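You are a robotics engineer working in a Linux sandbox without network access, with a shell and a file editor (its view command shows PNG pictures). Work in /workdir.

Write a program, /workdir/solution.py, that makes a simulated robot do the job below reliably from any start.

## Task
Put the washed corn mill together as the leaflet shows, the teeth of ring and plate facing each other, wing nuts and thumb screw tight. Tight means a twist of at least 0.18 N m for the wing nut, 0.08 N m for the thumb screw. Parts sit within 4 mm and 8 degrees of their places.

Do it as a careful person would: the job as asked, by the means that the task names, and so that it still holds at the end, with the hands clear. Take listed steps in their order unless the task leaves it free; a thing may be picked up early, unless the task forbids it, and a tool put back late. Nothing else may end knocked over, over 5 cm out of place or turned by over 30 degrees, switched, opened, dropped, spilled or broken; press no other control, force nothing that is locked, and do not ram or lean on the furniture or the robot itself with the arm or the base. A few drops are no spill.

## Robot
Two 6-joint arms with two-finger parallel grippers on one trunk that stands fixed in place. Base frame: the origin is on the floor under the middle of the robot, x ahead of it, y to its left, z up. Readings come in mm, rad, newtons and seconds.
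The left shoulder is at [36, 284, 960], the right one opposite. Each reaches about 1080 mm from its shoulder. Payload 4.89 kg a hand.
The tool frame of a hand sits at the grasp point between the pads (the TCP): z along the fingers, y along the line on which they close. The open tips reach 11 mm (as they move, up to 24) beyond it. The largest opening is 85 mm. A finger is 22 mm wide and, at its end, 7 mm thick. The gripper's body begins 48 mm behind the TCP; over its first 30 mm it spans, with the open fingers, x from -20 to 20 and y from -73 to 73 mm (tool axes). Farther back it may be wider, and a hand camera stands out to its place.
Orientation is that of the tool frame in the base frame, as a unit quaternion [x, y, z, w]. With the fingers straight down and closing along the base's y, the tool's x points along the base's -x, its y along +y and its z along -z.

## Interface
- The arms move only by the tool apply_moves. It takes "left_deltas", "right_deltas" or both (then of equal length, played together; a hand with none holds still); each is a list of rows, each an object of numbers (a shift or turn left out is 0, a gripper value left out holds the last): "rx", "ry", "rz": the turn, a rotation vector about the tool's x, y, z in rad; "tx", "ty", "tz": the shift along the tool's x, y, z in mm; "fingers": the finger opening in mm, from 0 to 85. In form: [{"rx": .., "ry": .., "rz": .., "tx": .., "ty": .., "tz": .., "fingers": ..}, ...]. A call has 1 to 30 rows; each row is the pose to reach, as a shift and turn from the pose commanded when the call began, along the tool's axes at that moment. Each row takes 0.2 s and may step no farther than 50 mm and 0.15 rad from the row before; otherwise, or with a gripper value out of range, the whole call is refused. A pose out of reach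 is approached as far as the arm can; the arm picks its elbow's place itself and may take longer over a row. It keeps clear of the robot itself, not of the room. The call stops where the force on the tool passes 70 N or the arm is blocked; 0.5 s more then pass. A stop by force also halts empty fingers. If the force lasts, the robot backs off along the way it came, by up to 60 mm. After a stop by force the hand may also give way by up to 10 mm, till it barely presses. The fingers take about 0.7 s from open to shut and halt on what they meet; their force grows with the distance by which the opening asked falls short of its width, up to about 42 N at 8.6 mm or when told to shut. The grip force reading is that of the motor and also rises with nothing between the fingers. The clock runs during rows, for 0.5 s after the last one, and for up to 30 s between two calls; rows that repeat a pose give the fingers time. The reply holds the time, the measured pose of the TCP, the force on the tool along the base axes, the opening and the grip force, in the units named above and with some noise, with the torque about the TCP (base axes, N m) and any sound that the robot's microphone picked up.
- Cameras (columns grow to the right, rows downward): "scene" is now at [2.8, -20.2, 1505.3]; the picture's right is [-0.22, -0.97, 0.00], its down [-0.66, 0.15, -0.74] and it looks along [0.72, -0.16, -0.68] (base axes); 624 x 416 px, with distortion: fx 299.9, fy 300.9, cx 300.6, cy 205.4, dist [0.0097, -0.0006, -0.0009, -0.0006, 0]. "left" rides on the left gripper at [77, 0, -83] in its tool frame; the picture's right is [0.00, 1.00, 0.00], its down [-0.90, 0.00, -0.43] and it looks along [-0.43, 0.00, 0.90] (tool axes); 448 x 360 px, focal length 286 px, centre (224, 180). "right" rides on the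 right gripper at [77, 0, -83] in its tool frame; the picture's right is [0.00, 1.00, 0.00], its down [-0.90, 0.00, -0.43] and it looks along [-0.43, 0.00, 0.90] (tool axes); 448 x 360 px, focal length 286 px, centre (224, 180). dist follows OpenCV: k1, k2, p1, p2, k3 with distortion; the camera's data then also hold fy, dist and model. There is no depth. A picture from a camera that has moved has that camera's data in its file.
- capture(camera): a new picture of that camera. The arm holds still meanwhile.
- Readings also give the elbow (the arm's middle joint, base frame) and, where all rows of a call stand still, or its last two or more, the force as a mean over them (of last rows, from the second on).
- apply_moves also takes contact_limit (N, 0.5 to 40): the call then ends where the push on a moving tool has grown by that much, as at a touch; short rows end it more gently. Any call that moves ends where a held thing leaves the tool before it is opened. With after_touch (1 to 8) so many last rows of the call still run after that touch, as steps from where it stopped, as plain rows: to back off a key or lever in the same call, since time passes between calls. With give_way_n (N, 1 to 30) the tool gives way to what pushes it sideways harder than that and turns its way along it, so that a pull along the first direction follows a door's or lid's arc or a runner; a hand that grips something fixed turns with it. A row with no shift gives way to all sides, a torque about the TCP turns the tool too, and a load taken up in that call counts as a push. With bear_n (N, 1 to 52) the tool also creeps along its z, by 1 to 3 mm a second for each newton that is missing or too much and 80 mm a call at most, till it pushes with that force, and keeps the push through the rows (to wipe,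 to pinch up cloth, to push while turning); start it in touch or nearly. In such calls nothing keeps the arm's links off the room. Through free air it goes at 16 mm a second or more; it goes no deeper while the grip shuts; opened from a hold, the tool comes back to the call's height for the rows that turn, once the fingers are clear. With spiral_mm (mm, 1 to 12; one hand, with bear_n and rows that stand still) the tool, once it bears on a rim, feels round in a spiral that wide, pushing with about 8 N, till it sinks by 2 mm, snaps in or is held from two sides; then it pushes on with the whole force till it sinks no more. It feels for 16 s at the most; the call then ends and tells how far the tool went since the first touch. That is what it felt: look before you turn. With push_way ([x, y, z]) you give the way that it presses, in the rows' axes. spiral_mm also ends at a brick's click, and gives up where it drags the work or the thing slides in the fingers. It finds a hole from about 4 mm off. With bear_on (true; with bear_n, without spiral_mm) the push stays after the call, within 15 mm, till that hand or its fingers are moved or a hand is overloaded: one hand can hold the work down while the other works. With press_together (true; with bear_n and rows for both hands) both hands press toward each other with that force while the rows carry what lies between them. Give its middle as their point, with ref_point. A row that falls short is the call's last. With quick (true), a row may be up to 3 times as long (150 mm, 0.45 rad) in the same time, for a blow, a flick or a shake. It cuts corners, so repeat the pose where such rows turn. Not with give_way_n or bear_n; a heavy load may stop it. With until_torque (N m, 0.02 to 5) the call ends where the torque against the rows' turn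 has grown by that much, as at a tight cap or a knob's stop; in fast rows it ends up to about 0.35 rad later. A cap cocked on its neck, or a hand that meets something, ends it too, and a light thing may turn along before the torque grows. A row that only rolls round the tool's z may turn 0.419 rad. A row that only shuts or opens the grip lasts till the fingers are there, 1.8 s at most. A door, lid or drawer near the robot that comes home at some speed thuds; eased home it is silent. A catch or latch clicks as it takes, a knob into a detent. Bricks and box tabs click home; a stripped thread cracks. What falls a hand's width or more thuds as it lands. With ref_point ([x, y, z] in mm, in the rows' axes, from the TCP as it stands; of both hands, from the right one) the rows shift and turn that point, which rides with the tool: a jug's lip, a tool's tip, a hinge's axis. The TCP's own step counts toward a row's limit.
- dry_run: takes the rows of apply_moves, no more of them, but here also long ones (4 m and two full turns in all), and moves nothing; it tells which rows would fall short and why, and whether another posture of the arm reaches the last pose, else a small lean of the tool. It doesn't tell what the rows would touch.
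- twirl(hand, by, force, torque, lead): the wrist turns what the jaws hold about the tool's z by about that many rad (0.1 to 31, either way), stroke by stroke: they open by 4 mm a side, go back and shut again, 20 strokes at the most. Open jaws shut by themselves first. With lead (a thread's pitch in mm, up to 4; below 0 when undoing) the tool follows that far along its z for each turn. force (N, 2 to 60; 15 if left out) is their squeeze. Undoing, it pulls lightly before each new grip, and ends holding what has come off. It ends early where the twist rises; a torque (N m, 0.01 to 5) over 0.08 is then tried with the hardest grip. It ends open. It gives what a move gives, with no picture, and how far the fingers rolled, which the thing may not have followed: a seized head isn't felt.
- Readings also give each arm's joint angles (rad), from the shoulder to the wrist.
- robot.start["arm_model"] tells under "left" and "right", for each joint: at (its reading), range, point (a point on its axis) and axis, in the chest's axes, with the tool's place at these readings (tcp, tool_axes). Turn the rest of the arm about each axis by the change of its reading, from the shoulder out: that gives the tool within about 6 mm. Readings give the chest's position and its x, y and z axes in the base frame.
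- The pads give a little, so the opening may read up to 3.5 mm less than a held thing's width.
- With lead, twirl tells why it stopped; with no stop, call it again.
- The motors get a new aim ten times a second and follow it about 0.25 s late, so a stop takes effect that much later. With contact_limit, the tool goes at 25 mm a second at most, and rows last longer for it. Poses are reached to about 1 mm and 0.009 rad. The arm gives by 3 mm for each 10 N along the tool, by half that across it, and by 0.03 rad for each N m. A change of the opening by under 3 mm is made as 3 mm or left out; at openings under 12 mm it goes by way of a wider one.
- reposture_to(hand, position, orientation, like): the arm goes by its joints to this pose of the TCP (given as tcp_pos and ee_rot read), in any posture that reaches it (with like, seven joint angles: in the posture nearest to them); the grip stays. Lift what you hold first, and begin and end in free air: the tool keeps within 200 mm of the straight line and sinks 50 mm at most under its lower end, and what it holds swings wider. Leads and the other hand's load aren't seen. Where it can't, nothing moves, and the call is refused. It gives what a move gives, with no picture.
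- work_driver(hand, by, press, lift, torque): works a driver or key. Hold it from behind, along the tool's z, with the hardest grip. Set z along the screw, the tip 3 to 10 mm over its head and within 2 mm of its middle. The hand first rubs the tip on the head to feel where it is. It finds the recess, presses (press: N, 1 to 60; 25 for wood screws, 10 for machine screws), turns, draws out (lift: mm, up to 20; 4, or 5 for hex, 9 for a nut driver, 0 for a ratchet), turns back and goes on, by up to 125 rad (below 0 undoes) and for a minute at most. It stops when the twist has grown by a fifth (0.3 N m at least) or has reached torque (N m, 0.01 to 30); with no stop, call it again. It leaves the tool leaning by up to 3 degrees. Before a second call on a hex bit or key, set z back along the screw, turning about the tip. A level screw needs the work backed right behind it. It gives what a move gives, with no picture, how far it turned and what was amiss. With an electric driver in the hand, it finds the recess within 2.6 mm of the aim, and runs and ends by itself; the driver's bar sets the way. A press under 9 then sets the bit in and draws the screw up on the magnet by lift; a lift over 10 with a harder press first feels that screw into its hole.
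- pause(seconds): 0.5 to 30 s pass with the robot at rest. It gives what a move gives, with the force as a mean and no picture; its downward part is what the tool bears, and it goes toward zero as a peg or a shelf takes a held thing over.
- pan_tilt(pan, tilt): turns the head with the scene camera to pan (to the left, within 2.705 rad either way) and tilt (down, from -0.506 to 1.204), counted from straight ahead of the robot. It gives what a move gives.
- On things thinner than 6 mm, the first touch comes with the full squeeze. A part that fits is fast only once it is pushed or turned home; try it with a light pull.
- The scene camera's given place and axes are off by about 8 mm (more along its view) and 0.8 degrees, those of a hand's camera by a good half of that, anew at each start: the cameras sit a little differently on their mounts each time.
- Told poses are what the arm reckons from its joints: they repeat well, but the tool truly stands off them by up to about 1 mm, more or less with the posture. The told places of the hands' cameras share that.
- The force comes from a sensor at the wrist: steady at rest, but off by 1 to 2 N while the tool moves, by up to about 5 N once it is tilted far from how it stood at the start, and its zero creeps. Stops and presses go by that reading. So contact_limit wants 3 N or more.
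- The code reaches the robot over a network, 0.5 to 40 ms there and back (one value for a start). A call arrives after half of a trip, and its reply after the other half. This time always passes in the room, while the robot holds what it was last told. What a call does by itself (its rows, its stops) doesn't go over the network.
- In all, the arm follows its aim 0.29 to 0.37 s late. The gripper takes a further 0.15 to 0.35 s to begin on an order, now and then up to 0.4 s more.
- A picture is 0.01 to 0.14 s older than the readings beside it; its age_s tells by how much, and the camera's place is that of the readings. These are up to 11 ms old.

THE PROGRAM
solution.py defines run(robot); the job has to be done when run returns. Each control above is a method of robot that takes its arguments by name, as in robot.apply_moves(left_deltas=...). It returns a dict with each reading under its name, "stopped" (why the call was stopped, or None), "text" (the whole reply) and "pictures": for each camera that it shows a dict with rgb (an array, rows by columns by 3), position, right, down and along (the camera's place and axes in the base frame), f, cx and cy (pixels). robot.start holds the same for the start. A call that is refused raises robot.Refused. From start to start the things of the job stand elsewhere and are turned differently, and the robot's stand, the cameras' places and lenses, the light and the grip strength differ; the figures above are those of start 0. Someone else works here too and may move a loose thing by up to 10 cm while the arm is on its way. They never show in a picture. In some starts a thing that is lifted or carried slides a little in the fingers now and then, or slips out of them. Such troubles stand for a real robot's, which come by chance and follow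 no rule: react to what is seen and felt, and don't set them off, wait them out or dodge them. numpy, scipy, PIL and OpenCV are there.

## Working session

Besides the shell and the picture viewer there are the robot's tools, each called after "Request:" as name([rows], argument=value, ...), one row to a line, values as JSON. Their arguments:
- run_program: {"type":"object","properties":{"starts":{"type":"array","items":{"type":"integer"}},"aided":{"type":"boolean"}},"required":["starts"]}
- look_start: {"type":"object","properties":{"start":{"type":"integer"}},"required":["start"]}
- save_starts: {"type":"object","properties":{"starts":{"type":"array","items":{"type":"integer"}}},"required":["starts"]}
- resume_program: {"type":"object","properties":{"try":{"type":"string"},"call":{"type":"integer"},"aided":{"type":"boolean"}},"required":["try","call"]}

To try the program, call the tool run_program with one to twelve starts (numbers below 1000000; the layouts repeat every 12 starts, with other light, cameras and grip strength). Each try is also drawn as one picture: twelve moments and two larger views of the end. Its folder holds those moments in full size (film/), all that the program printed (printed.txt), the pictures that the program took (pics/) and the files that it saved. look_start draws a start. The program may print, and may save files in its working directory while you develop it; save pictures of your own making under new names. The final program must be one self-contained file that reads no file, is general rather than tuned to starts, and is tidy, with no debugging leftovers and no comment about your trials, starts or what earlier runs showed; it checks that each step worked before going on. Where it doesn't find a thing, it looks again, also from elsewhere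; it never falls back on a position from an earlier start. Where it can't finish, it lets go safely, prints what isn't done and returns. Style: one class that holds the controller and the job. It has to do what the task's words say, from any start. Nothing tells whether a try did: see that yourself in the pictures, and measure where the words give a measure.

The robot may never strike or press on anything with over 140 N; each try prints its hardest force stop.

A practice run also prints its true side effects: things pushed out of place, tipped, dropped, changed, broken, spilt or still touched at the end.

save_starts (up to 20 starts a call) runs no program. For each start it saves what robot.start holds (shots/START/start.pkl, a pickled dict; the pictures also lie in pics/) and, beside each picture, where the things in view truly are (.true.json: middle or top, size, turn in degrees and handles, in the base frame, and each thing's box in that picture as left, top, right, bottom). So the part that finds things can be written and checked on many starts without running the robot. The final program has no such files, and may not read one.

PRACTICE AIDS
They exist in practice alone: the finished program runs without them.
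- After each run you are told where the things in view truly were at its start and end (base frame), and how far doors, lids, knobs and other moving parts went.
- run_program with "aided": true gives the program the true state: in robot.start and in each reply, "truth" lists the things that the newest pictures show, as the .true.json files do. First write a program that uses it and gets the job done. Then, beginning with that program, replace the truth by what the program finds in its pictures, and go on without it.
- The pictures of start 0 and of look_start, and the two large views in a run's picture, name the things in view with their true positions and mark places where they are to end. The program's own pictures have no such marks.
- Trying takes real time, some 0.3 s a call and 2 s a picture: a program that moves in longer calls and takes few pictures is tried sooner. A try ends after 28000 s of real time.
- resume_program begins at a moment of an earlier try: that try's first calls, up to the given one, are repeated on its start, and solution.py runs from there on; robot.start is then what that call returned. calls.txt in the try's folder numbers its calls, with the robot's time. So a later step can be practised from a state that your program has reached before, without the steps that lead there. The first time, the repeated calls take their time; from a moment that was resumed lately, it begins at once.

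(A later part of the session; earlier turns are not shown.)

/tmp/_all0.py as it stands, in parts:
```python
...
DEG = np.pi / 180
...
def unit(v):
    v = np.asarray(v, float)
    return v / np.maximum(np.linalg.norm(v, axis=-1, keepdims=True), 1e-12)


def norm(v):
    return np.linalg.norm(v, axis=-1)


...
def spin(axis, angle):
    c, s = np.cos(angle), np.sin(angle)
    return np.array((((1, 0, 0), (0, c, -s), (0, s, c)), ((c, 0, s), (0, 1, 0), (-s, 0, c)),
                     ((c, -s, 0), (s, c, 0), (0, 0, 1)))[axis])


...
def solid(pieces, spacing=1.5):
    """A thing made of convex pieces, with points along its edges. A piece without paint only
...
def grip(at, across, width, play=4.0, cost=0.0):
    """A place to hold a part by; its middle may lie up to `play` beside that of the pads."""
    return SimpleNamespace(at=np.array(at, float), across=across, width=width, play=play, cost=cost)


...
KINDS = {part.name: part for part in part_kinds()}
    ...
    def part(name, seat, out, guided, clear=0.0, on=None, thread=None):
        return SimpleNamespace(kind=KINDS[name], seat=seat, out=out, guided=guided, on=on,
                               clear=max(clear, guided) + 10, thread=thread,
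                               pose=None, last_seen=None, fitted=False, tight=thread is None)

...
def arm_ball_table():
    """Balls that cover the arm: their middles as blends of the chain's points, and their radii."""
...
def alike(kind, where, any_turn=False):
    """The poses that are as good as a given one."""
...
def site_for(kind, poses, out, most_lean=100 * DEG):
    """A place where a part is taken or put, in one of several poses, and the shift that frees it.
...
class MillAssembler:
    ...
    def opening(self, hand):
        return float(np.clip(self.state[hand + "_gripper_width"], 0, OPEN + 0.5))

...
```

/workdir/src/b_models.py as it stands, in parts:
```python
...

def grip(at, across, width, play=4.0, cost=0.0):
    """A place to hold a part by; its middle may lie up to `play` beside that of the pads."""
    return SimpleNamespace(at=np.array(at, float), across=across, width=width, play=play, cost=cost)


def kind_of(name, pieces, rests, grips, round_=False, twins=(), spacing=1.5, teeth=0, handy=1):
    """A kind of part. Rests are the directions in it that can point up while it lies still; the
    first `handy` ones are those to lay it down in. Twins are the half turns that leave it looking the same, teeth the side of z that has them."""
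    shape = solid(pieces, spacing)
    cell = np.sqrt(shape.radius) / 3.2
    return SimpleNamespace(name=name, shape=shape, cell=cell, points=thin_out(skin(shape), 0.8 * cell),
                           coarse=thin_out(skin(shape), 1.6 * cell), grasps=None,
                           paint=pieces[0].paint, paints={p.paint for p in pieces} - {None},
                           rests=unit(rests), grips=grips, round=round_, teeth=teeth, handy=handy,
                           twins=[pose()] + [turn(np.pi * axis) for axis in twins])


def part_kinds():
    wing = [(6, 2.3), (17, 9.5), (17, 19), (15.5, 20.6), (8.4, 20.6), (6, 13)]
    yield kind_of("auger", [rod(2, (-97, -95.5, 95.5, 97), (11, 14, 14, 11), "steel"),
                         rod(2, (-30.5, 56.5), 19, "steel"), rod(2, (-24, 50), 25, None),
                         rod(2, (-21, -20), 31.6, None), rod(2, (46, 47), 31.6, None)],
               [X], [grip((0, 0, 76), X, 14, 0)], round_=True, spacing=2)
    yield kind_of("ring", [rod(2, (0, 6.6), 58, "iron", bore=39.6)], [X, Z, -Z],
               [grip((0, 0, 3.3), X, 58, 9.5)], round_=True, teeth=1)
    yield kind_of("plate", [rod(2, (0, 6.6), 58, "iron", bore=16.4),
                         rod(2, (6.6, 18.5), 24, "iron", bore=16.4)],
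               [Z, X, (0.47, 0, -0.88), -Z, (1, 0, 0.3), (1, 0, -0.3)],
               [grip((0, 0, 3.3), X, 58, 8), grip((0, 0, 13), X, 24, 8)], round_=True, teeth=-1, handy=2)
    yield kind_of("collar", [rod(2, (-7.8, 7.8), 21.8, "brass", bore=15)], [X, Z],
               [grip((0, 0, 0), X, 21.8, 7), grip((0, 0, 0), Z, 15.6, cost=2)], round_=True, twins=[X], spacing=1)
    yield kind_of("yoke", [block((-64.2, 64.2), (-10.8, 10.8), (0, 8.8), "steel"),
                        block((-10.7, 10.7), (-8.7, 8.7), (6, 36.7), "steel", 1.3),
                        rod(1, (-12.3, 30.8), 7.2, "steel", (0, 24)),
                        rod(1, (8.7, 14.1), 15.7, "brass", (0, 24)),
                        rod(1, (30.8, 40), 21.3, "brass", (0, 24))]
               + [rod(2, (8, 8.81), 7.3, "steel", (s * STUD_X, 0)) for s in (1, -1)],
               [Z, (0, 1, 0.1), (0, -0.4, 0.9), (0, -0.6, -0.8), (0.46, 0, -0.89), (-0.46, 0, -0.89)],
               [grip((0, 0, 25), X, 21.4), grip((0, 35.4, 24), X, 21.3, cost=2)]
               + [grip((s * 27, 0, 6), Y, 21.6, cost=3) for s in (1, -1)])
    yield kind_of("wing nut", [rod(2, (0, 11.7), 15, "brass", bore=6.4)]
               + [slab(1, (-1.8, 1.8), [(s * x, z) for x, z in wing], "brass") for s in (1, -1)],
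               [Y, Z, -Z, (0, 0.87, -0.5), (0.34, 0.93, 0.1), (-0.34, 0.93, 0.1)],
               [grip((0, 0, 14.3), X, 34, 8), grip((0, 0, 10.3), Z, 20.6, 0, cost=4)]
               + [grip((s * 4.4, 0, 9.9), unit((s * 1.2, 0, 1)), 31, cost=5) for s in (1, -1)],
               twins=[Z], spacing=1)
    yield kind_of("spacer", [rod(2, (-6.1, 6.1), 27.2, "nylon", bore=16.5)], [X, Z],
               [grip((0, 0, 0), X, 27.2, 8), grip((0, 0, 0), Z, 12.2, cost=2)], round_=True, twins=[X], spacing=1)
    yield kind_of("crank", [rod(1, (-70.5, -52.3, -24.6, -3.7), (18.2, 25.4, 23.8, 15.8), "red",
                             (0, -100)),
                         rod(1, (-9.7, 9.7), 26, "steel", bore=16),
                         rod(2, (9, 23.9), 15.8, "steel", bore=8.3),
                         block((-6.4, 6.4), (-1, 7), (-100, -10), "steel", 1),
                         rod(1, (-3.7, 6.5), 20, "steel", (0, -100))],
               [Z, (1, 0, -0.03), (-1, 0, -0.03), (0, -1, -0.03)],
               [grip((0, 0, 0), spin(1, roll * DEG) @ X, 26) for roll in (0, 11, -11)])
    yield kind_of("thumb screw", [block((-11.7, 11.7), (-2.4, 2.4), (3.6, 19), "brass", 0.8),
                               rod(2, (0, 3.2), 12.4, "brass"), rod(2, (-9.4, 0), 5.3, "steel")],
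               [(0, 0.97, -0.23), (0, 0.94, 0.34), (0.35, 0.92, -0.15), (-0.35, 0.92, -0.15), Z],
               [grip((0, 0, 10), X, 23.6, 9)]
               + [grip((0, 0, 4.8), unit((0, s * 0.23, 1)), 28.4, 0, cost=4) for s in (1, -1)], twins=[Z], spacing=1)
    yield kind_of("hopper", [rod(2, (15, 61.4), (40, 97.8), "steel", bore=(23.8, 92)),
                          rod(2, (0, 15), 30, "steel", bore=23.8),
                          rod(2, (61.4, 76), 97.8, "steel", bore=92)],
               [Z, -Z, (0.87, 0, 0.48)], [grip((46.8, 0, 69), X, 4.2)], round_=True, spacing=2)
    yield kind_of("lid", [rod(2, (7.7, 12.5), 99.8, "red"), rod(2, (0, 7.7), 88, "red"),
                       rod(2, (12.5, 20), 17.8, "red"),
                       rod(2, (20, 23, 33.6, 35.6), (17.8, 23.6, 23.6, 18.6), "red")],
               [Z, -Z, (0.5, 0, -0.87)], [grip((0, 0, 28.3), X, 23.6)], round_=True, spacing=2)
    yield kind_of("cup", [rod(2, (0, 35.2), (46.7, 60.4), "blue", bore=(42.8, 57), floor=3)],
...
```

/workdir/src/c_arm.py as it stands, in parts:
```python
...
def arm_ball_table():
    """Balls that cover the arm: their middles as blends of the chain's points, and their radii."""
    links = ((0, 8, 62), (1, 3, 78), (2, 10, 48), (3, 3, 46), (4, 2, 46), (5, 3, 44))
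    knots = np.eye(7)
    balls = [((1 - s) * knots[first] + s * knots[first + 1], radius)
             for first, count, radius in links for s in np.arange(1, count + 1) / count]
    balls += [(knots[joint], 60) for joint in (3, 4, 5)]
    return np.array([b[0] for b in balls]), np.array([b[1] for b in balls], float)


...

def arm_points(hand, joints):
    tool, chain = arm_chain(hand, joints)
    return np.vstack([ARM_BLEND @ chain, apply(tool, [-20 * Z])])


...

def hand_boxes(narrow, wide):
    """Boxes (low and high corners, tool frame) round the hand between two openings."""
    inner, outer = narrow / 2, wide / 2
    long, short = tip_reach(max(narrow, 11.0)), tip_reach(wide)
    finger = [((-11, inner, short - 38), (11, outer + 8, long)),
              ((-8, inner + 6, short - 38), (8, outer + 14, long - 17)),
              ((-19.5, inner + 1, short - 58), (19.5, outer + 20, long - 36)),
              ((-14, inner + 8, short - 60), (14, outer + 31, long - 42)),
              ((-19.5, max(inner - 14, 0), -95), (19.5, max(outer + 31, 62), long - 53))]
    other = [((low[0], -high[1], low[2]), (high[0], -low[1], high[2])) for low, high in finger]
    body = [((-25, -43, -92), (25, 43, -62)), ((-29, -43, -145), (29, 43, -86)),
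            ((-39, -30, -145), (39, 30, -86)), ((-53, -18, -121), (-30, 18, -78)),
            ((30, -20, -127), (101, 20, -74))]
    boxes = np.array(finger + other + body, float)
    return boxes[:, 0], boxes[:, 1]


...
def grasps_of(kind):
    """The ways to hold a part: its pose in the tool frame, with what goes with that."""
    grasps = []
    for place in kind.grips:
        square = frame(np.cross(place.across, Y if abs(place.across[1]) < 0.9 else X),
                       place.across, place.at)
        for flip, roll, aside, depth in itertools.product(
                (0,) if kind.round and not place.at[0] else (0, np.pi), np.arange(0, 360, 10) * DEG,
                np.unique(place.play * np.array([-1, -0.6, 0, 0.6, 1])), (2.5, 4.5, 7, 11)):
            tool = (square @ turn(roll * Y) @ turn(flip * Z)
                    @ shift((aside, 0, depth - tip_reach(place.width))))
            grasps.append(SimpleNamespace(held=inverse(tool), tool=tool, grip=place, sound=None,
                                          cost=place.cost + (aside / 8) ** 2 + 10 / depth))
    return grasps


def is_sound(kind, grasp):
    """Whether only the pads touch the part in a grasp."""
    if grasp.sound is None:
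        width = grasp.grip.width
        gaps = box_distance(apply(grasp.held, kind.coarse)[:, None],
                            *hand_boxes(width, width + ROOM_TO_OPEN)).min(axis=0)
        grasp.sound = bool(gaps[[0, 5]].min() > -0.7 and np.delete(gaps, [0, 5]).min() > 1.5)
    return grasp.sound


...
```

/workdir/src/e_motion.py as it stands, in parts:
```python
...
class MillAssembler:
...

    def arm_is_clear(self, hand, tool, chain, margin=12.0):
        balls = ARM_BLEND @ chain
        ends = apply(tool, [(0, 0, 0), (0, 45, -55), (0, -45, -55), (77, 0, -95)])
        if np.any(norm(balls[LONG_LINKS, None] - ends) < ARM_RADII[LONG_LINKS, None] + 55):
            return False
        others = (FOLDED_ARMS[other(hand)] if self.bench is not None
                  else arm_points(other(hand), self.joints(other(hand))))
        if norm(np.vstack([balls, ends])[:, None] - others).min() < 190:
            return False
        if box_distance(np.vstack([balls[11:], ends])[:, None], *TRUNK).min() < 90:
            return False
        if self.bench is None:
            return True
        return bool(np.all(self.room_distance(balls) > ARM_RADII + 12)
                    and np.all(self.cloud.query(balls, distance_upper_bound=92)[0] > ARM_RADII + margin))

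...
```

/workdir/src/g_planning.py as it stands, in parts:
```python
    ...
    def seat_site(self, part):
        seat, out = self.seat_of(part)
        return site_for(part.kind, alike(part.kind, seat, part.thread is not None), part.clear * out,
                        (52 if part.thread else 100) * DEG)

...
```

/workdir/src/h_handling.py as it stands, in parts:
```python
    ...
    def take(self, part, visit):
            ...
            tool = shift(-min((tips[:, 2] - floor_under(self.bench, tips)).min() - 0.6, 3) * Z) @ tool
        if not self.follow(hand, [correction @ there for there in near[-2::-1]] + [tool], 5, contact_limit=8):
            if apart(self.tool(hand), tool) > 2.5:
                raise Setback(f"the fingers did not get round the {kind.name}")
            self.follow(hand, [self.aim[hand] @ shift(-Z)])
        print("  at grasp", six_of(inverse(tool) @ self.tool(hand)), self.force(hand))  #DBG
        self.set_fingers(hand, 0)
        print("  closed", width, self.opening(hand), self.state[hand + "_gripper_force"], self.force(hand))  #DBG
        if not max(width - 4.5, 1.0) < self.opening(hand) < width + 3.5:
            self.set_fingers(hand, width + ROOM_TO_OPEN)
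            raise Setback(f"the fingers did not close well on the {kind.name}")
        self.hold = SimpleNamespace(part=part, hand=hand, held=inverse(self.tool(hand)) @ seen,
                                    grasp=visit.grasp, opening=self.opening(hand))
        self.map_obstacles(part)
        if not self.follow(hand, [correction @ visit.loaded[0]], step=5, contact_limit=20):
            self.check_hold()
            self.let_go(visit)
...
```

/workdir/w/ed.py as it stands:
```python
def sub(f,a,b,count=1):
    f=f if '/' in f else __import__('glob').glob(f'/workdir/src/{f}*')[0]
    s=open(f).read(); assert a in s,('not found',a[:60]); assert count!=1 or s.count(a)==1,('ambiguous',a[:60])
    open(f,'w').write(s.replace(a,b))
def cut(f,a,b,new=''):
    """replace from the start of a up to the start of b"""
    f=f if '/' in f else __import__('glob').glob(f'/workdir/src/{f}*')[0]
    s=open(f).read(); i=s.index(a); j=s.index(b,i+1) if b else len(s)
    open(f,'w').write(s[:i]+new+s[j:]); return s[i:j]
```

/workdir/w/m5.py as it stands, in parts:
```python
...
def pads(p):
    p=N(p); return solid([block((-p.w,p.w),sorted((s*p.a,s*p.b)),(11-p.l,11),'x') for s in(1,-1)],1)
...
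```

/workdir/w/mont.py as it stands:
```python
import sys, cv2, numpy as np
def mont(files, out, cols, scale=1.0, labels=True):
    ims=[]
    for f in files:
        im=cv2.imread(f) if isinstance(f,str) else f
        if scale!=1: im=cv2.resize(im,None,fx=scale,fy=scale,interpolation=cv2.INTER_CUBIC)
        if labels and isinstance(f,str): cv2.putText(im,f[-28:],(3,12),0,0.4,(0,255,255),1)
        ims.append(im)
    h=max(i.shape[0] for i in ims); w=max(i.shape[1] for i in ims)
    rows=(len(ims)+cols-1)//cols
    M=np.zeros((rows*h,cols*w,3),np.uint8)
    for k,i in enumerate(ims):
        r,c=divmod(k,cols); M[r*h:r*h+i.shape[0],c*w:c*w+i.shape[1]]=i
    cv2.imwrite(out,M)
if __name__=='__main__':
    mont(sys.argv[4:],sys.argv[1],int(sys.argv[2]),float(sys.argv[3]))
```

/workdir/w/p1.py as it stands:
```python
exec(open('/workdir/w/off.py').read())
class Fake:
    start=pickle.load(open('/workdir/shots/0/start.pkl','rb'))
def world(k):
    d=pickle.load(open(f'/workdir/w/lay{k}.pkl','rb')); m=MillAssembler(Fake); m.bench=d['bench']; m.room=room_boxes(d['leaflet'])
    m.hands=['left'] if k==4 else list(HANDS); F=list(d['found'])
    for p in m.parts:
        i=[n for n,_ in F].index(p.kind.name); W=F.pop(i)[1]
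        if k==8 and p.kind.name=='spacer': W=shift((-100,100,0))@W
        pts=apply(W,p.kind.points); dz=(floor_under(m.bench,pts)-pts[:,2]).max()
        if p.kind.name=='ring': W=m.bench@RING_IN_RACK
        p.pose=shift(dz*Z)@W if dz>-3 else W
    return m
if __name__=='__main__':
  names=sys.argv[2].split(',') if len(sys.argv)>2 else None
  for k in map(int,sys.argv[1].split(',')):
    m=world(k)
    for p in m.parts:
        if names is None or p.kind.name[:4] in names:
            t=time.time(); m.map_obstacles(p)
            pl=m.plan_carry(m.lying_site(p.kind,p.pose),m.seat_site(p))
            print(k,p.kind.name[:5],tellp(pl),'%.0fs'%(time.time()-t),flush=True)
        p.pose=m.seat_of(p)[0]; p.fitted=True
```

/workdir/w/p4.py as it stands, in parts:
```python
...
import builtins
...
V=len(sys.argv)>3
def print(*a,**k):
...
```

View /workdir/w/a.png

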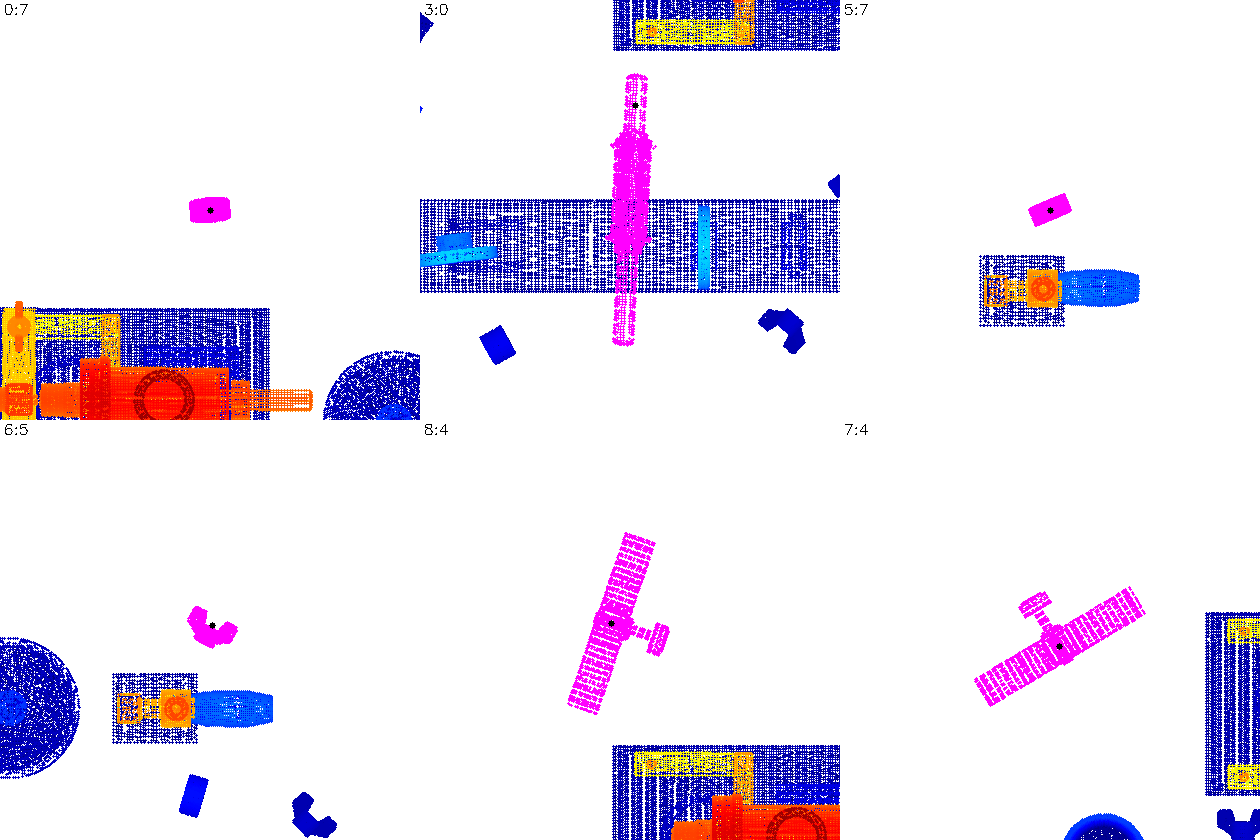

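```bash
cd /workdir && cat > /tmp/e2.py <<'EOF'
import sys; sys.path.insert(0,'/workdir/w')
from ed import *
cut('c_','    links = ((0, 8, 62)','def arm_points','''    links = ((0.125, 1, 8, 62), (0.33, 1, 3, 78), (0.06, 1, 16, 42),  # from, to, count, radius
             (-0.18, 1, 7, 43), (-0.18, 1, 6, 43), (-0.18, 0.95, 6, 43))
    knots = np.eye(7)
    balls = [((1 - share) * knots[link] + share * knots[link + 1], radius)
             for link, (*shares, radius) in enumerate(links) for share in np.linspace(*shares)]
    return np.array([b[0] for b in balls]), np.array([b[1] for b in balls], float)


ARM_BLEND, ARM_RADII = arm_ball_table()
LONG_LINKS = slice(0, 24)  # the balls of the upper arm and forearm, which the hand can fold onto


''')
sub('e_','ARM_RADII[LONG_LINKS, None] + 55','ARM_RADII[LONG_LINKS, None] + 60')
sub('e_','chain, margin=12.0','chain, margin=20.0'); sub('e_','ARM_RADII + 12)','ARM_RADII + 20)'); sub('e_','distance_upper_bound=92','distance_upper_bound=100')
cut('c_','              ((-19.5, max(inner - 14','    other = [(','''              ((-19.5, max(inner - 14, 0), -95), (19.5, outer + 20, long - 53)),
              ((-14, 20, -80), (14, max(outer + 31, 48 + 0.6 * outer), long - 57)),
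              ((-14, 20, -95), (14, max(outer + 31, 61 + 0.2 * outer), long - 72))]
''')
sub('c_','''gaps[[0, 5]].min() > -0.7 and np.delete(gaps, [0, 5])''','''gaps[PADS].min() > -0.7 and np.delete(gaps, PADS)''')
sub('c_','''def hand_boxes(narrow, wide):''','''PADS = [0, 7]  # their numbers among the hand's boxes


def hand_boxes(narrow, wide):''')
sub('c_','np.arange(0, 360, 10) * DEG','np.arange(0, 360, 5) * DEG')
cut('b_','def grip(at','    shape = solid(pieces, spacing)','''def grip(at, across, width, play=4.0, cost=0.0, rough=False):
    """A place to hold a part by; its middle may lie up to `play` beside that of the pads. A rough
    grip is good enough to move a part on the table, but not to seat it."""
    return SimpleNamespace(at=np.array(at, float), across=across, width=width, play=play, cost=cost,
                           rough=rough)


def slanting_grips(shape, angles):
    """Rough grips from corner to corner of a part that lies with its y axis upright."""
    for angle in angles:
        across = spin(1, angle * DEG) @ X
        along = shape.corners @ across
        ends = np.array([shape.corners[np.abs(along - end) < 0.3].mean(axis=0)
                         for end in (along.min(), along.max())]) * (1, 0, 1)
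        offset = norm(np.cross(ends[1] - ends[0], across)) / 2
        if offset < 9.5:
            yield grip(ends.mean(axis=0), across, np.ptp(along), 5 * (offset < 4), 5 + offset / 3, True)


def kind_of(name, pieces, rests, grips, round_=False, twins=(), spacing=1.5, teeth=0, handy=1, slants=()):
    """A kind of part. Rests are the directions in it that can point up while it lies still; the
    first `handy` ones are those to lay it down in. Twins are the half turns that leave it looking
    the same, teeth the side of z that has them."""
''')
sub('b_','rests=unit(rests), grips=grips,','rests=unit(rests), grips=grips + list(slanting_grips(shape, slants)),\n                          ')
cut('b_','               [grip((0, 0, 14.3), X, 34, 8)','    yield kind_of("spacer"','''               [grip((0, 0, 14.3), X, 34, 8)], twins=[Z], spacing=1, slants=(20, 40, 55, 90, -55, -40, -20))
''')
sub('b_','grip((0, 0, 0), Z, 12.2, cost=2)], round_=True, twins=[X], spacing=1)','grip((0, 0, 0), Z, 12.2, cost=2)], round_=True, twins=[X], spacing=1,\n               slants=(20, 40, 60))')
sub('b_','grip((0, 0, 0), Z, 15.6, cost=2)], round_=True, twins=[X], spacing=1)','grip((0, 0, 0), Z, 15.6, cost=2)], round_=True, twins=[X], spacing=1,\n               slants=(25, 50))')
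cut('b_','               [grip((0, 0, 10), X, 23.6, 9)]','    yield kind_of("hopper"','''               [grip((0, 0, 10), X, 23.6, 9)], twins=[Z], spacing=1, slants=(30, 60, 80, -80, -60, -30))
''')
sub('b_','[grip((0, 0, 76), X, 14, 0)]','[grip((0, 0, 76), X, 14, 0), grip((0, 0, -50), X, 14, 8, cost=2)]')
sub('b_','+ [grip((s * 27, 0, 6), Y, 21.6, cost=3) for s in (1, -1)])','+ [grip((x, 0, 6), Y, 21.6, cost=abs(x) / 9) for x in (27, -27, 42, -42)])')
sub('g_','''        return site_for(part.kind, alike(part.kind, seat, part.thread is not None), part.clear * out,
                        (52 if part.thread else 100) * DEG)''','''        site = site_for(part.kind, alike(part.kind, seat, part.thread is not None), part.clear * out,
                        (52 if part.thread else 100) * DEG)
        site.costs[:, [grasp.grip.rough for grasp in part.kind.grasps]] = np.inf
        return site''')
sub('h_','''        if not max(width - 4.5, 1.0) < self.opening(hand) < width + 3.5:''','''        least = 8 if visit.grasp.grip.rough else max(width - 4.5, 1.5)
        if not least < self.opening(hand) < width + 3.5:''')
EOF
python /tmp/e2.py; cat > /tmp/q.py <<'EOF'
exec(open('/workdir/w/off.py').read())
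for k in KINDS.values():
    for g in k.grips:
        if g.rough: print(k.name,g.at,g.across,round(g.width,1),g.play,round(g.cost,1))
EOF
python /tmp/q.py; sed -i 's/W=shift((-100,100,0))@W/W=resting(p.kind,X,(-66+180)*DEG,np.array((680.5,-313,750)),m.bench)/' w/p1.py
export OMP_NUM_THREADS=1; (python w/p4.py 0,5,8 spac v > /tmp/a.txt 2>&1 &) ; (python w/p4.py 3 auge v; python w/p4.py 8,7 yoke v; python w/p4.py 6 wing v) > /tmp/b.txt 2>&1; sleep 20; cat /tmp/a.txt /tmp/b.txt
```

```text
collar [-0.  0.  0.] [ 0.91  0.   -0.42] 26.4 5 5.8
collar [-0.  0.  0.] [ 0.64  0.   -0.77] 26.0 5 6.1
wing nut [ 0.    0.   14.25] [ 0.94  0.   -0.34] 35.2 5 5.5
wing nut [ 0.38  0.   14.65] [ 0.77  0.   -0.64] 32.2 0 7.2
wing nut [-4.09  0.   10.3 ] [ 0.57  0.   -0.82] 30.1 5 6.1
wing nut [-0.   0.  10.3] [ 0.  0. -1.] 20.6 5 5.0
wing nut [ 4.09  0.   10.3 ] [0.57 0.   0.82] 30.1 5 6.1
wing nut [-0.38  0.   14.65] [0.77 0.   0.64] 32.2 0 7.2
wing nut [ 0.    0.   14.25] [0.94 0.   0.34] 35.2 5 5.5
spacer [0. 0. 0.] [ 0.94  0.   -0.34] 29.7 5 5.4
spacer [-0.  0.  0.] [ 0.77  0.   -0.64] 28.7 5 6.3
spacer [-0.  0.  0.] [ 0.5   0.   -0.87] 24.2 0 7.8
thumb screw [ 0.2  0.  11.5] [ 0.87  0.   -0.5 ] 27.2 5 5.1
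thumb screw [-4.44  0.    4.6 ] [ 0.5   0.   -0.87] 31.4 5 5.4
thumb screw [-4.46  0.    4.8 ] [ 0.17  0.   -0.98] 30.3 5 6.3
thumb screw [4.46 0.   4.8 ] [0.17 0.   0.98] 30.3 5 6.3
thumb screw [4.44 0.   4.6 ] [0.5  0.   0.87] 31.4 5 5.4
thumb screw [-0.2  0.  11.5] [0.87 0.   0.5 ] 27.2 5 5.1
  stopover [-100.  200.   -0.] [1. 0. 0.] onward r 3.3 w27 ox-8 d7.0 | lean4 az-160 s1 c5.0 | lean4 az-90 s1 c2.8 first r 9.6 w28 ox3 d4.5 | lean28 az-147 s1 c3.8 | lean20 az-120 s1 c6.0 8
0 7 space VIA r 9.6 w28 ox3 d4.5 | lean28 az-147 s1 c3.8 | lean20 az-120 s1 c6.0 up[0. 1. 0.] >> r 3.3 w27 ox-8 d7.0 | lean4 az-160 s1 c5.0 | lean4 az-90 s1 c2.8 22s
3 0 auger VIA NONE 7s
  stopover [-40. 310.  -0.] [0. 0. 1.] onward l 1.2 w21 ox-2 d11.0 | lean15 az90 s1 c6.0 | lean15 az89 s1 c6.0 first NONE 1
  stopover [ 10. 170.   0.] [0. 0. 1.] onward l 1.2 w21 ox-2 d11.0 | lean15 az90 s1 c6.0 | lean15 az89 s1 c6.0 first NONE 0
  stopover [ -20. -440.    0.] [0. 0. 1.] onward r 1.7 w21 ox-2 d11.0 | lean24 az49 s1 c6.0 | lean24 az-90 s1 c5.1 first NONE 1
8 4 yoke VIA NONE 9s
7 4 yoke l 9.5 w21 ox-0 d2.5 | lean10 az120 s1 c1.6 | lean10 az179 s1 c2.3 1s
  stopover [-100.  210.    0.] [0. 1. 0.] onward l 7.3 w34 ox-5 d4.5 | lean59 az130 s1 c1.4 | lean30 az105 s1 c2.2 first NONE 8
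  stopover [ 10. 280.   0.] [0. 1. 0.] onward l 7.3 w34 ox-5 d4.5 | lean59 az-130 s1 c1.4 | lean30 az105 s1 c2.2 first NONE 1
  stopover [-140. -140.    0.] [0. 1. 0.] onward r 6.8 w34 ox-5 d4.5 | lean65 az90 s1 c1.4 | lean24 az-164 s1 c3.8 first NONE 3
6 5 wing  VIA NONE 36s
  stopover [-100.  210.    0.] [0. 1. 0.] onward l 5.2 w34 ox-8 d7.0 | lean59 az130 s1 c2.9 | lean29 az-179 s1 c6.0 first r 10.0 w30 ox-3 d4.5 | lean9 az15 s1 c2.9 | lean10 az-174 s1 c3.2 3
6 6 wing  VIA r 10.0 w30 ox-3 d4.5 | lean9 az15 s1 c2.9 | lean10 az-174 s1 c3.2 up[-0.  1.  0.] >> l 5.2 w34 ox-8 d7.0 | lean59 az130 s1 c2.9 | lean29 az-179 s1 c6.0 4s
```

```bash
cd /workdir && wc -l src/*.py && cat /tmp/a.txt | cut -c1-220 | tail -40 && ls w
```

```text
   254 src/a_geometry.py
   199 src/b_models.py
   250 src/c_arm.py
   389 src/d_vision.py
   220 src/e_motion.py
   218 src/f_looking.py
   183 src/g_planning.py
   207 src/h_handling.py
    87 src/i_threads.py
    63 src/j_job.py
  2070 total
  stopover [-100.  200.   -0.] [1. 0. 0.] onward r 3.3 w27 ox-8 d7.0 | lean4 az-160 s1 c5.0 | lean4 az-90 s1 c2.8 first r 9.6 w28 ox3 d4.5 | lean28 az-147 s1 c3.8 | lean20 az-120 s1 c6.0 8
0 7 space VIA r 9.6 w28 ox3 d4.5 | lean28 az-147 s1 c3.8 | lean20 az-120 s1 c6.0 up[0. 1. 0.] >> r 3.3 w27 ox-8 d7.0 | lean4 az-160 s1 c5.0 | lean4 az-90 s1 c2.8 22s
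  stopover [-110.  300.    0.] [1. 0. 0.] onward l 4.0 w27 ox-8 d7.0 | lean0 az40 s1 c6.0 | lean45 az179 s1 c3.1 first NONE 10
  stopover [ 10. 250.   0.] [1. 0. 0.] onward l 4.0 w27 ox-8 d7.0 | lean0 az40 s1 c6.0 | lean45 az179 s1 c3.1 first NONE 3
  stopover [-120.  -80.    0.] [1. 0. 0.] onward r 3.0 w27 ox8 d7.0 | lean0 az-135 s1 c6.0 | lean0 az-90 s1 c3.1 first NONE 17
5 7 space VIA NONE 62s
8 7 space r 3.0 w27 ox8 d7.0 | lean0 az-20 s1 c6.0 | lean0 az89 s1 c3.1 3s
a.png
b.png
b1.py
ba0.py
build.py
c1.py
c2.py
c2.sh
c3.py
cal.pkl
dev.py
ed.py
geo.py
kin.py
l1.py
lay0.pkl
lay10.pkl
lay11.pkl
lay2.pkl
lay3.pkl
lay4.pkl
lay5.pkl
lay6.pkl
lay7.pkl
lay8.pkl
lay9.pkl
lib0.py
m1.py
m2.py
m3.py
m4.py
m4lib.py
m5.py
mont.py
o1.txt
o2.txt
o24.png
o26.png
o27.png
o28.png
o29.png
o30.png
o31.png
o32.png
o33.png
o34.png
o35.png
off.py
old_solution.py
p1.py
p2.py
p3.py
p4.py
p5.py
sv.py
t1.py
t2.py
t3.py
t4.py
t5.py
t6.py
t7.py
t8.py
v1.py
view.py
```

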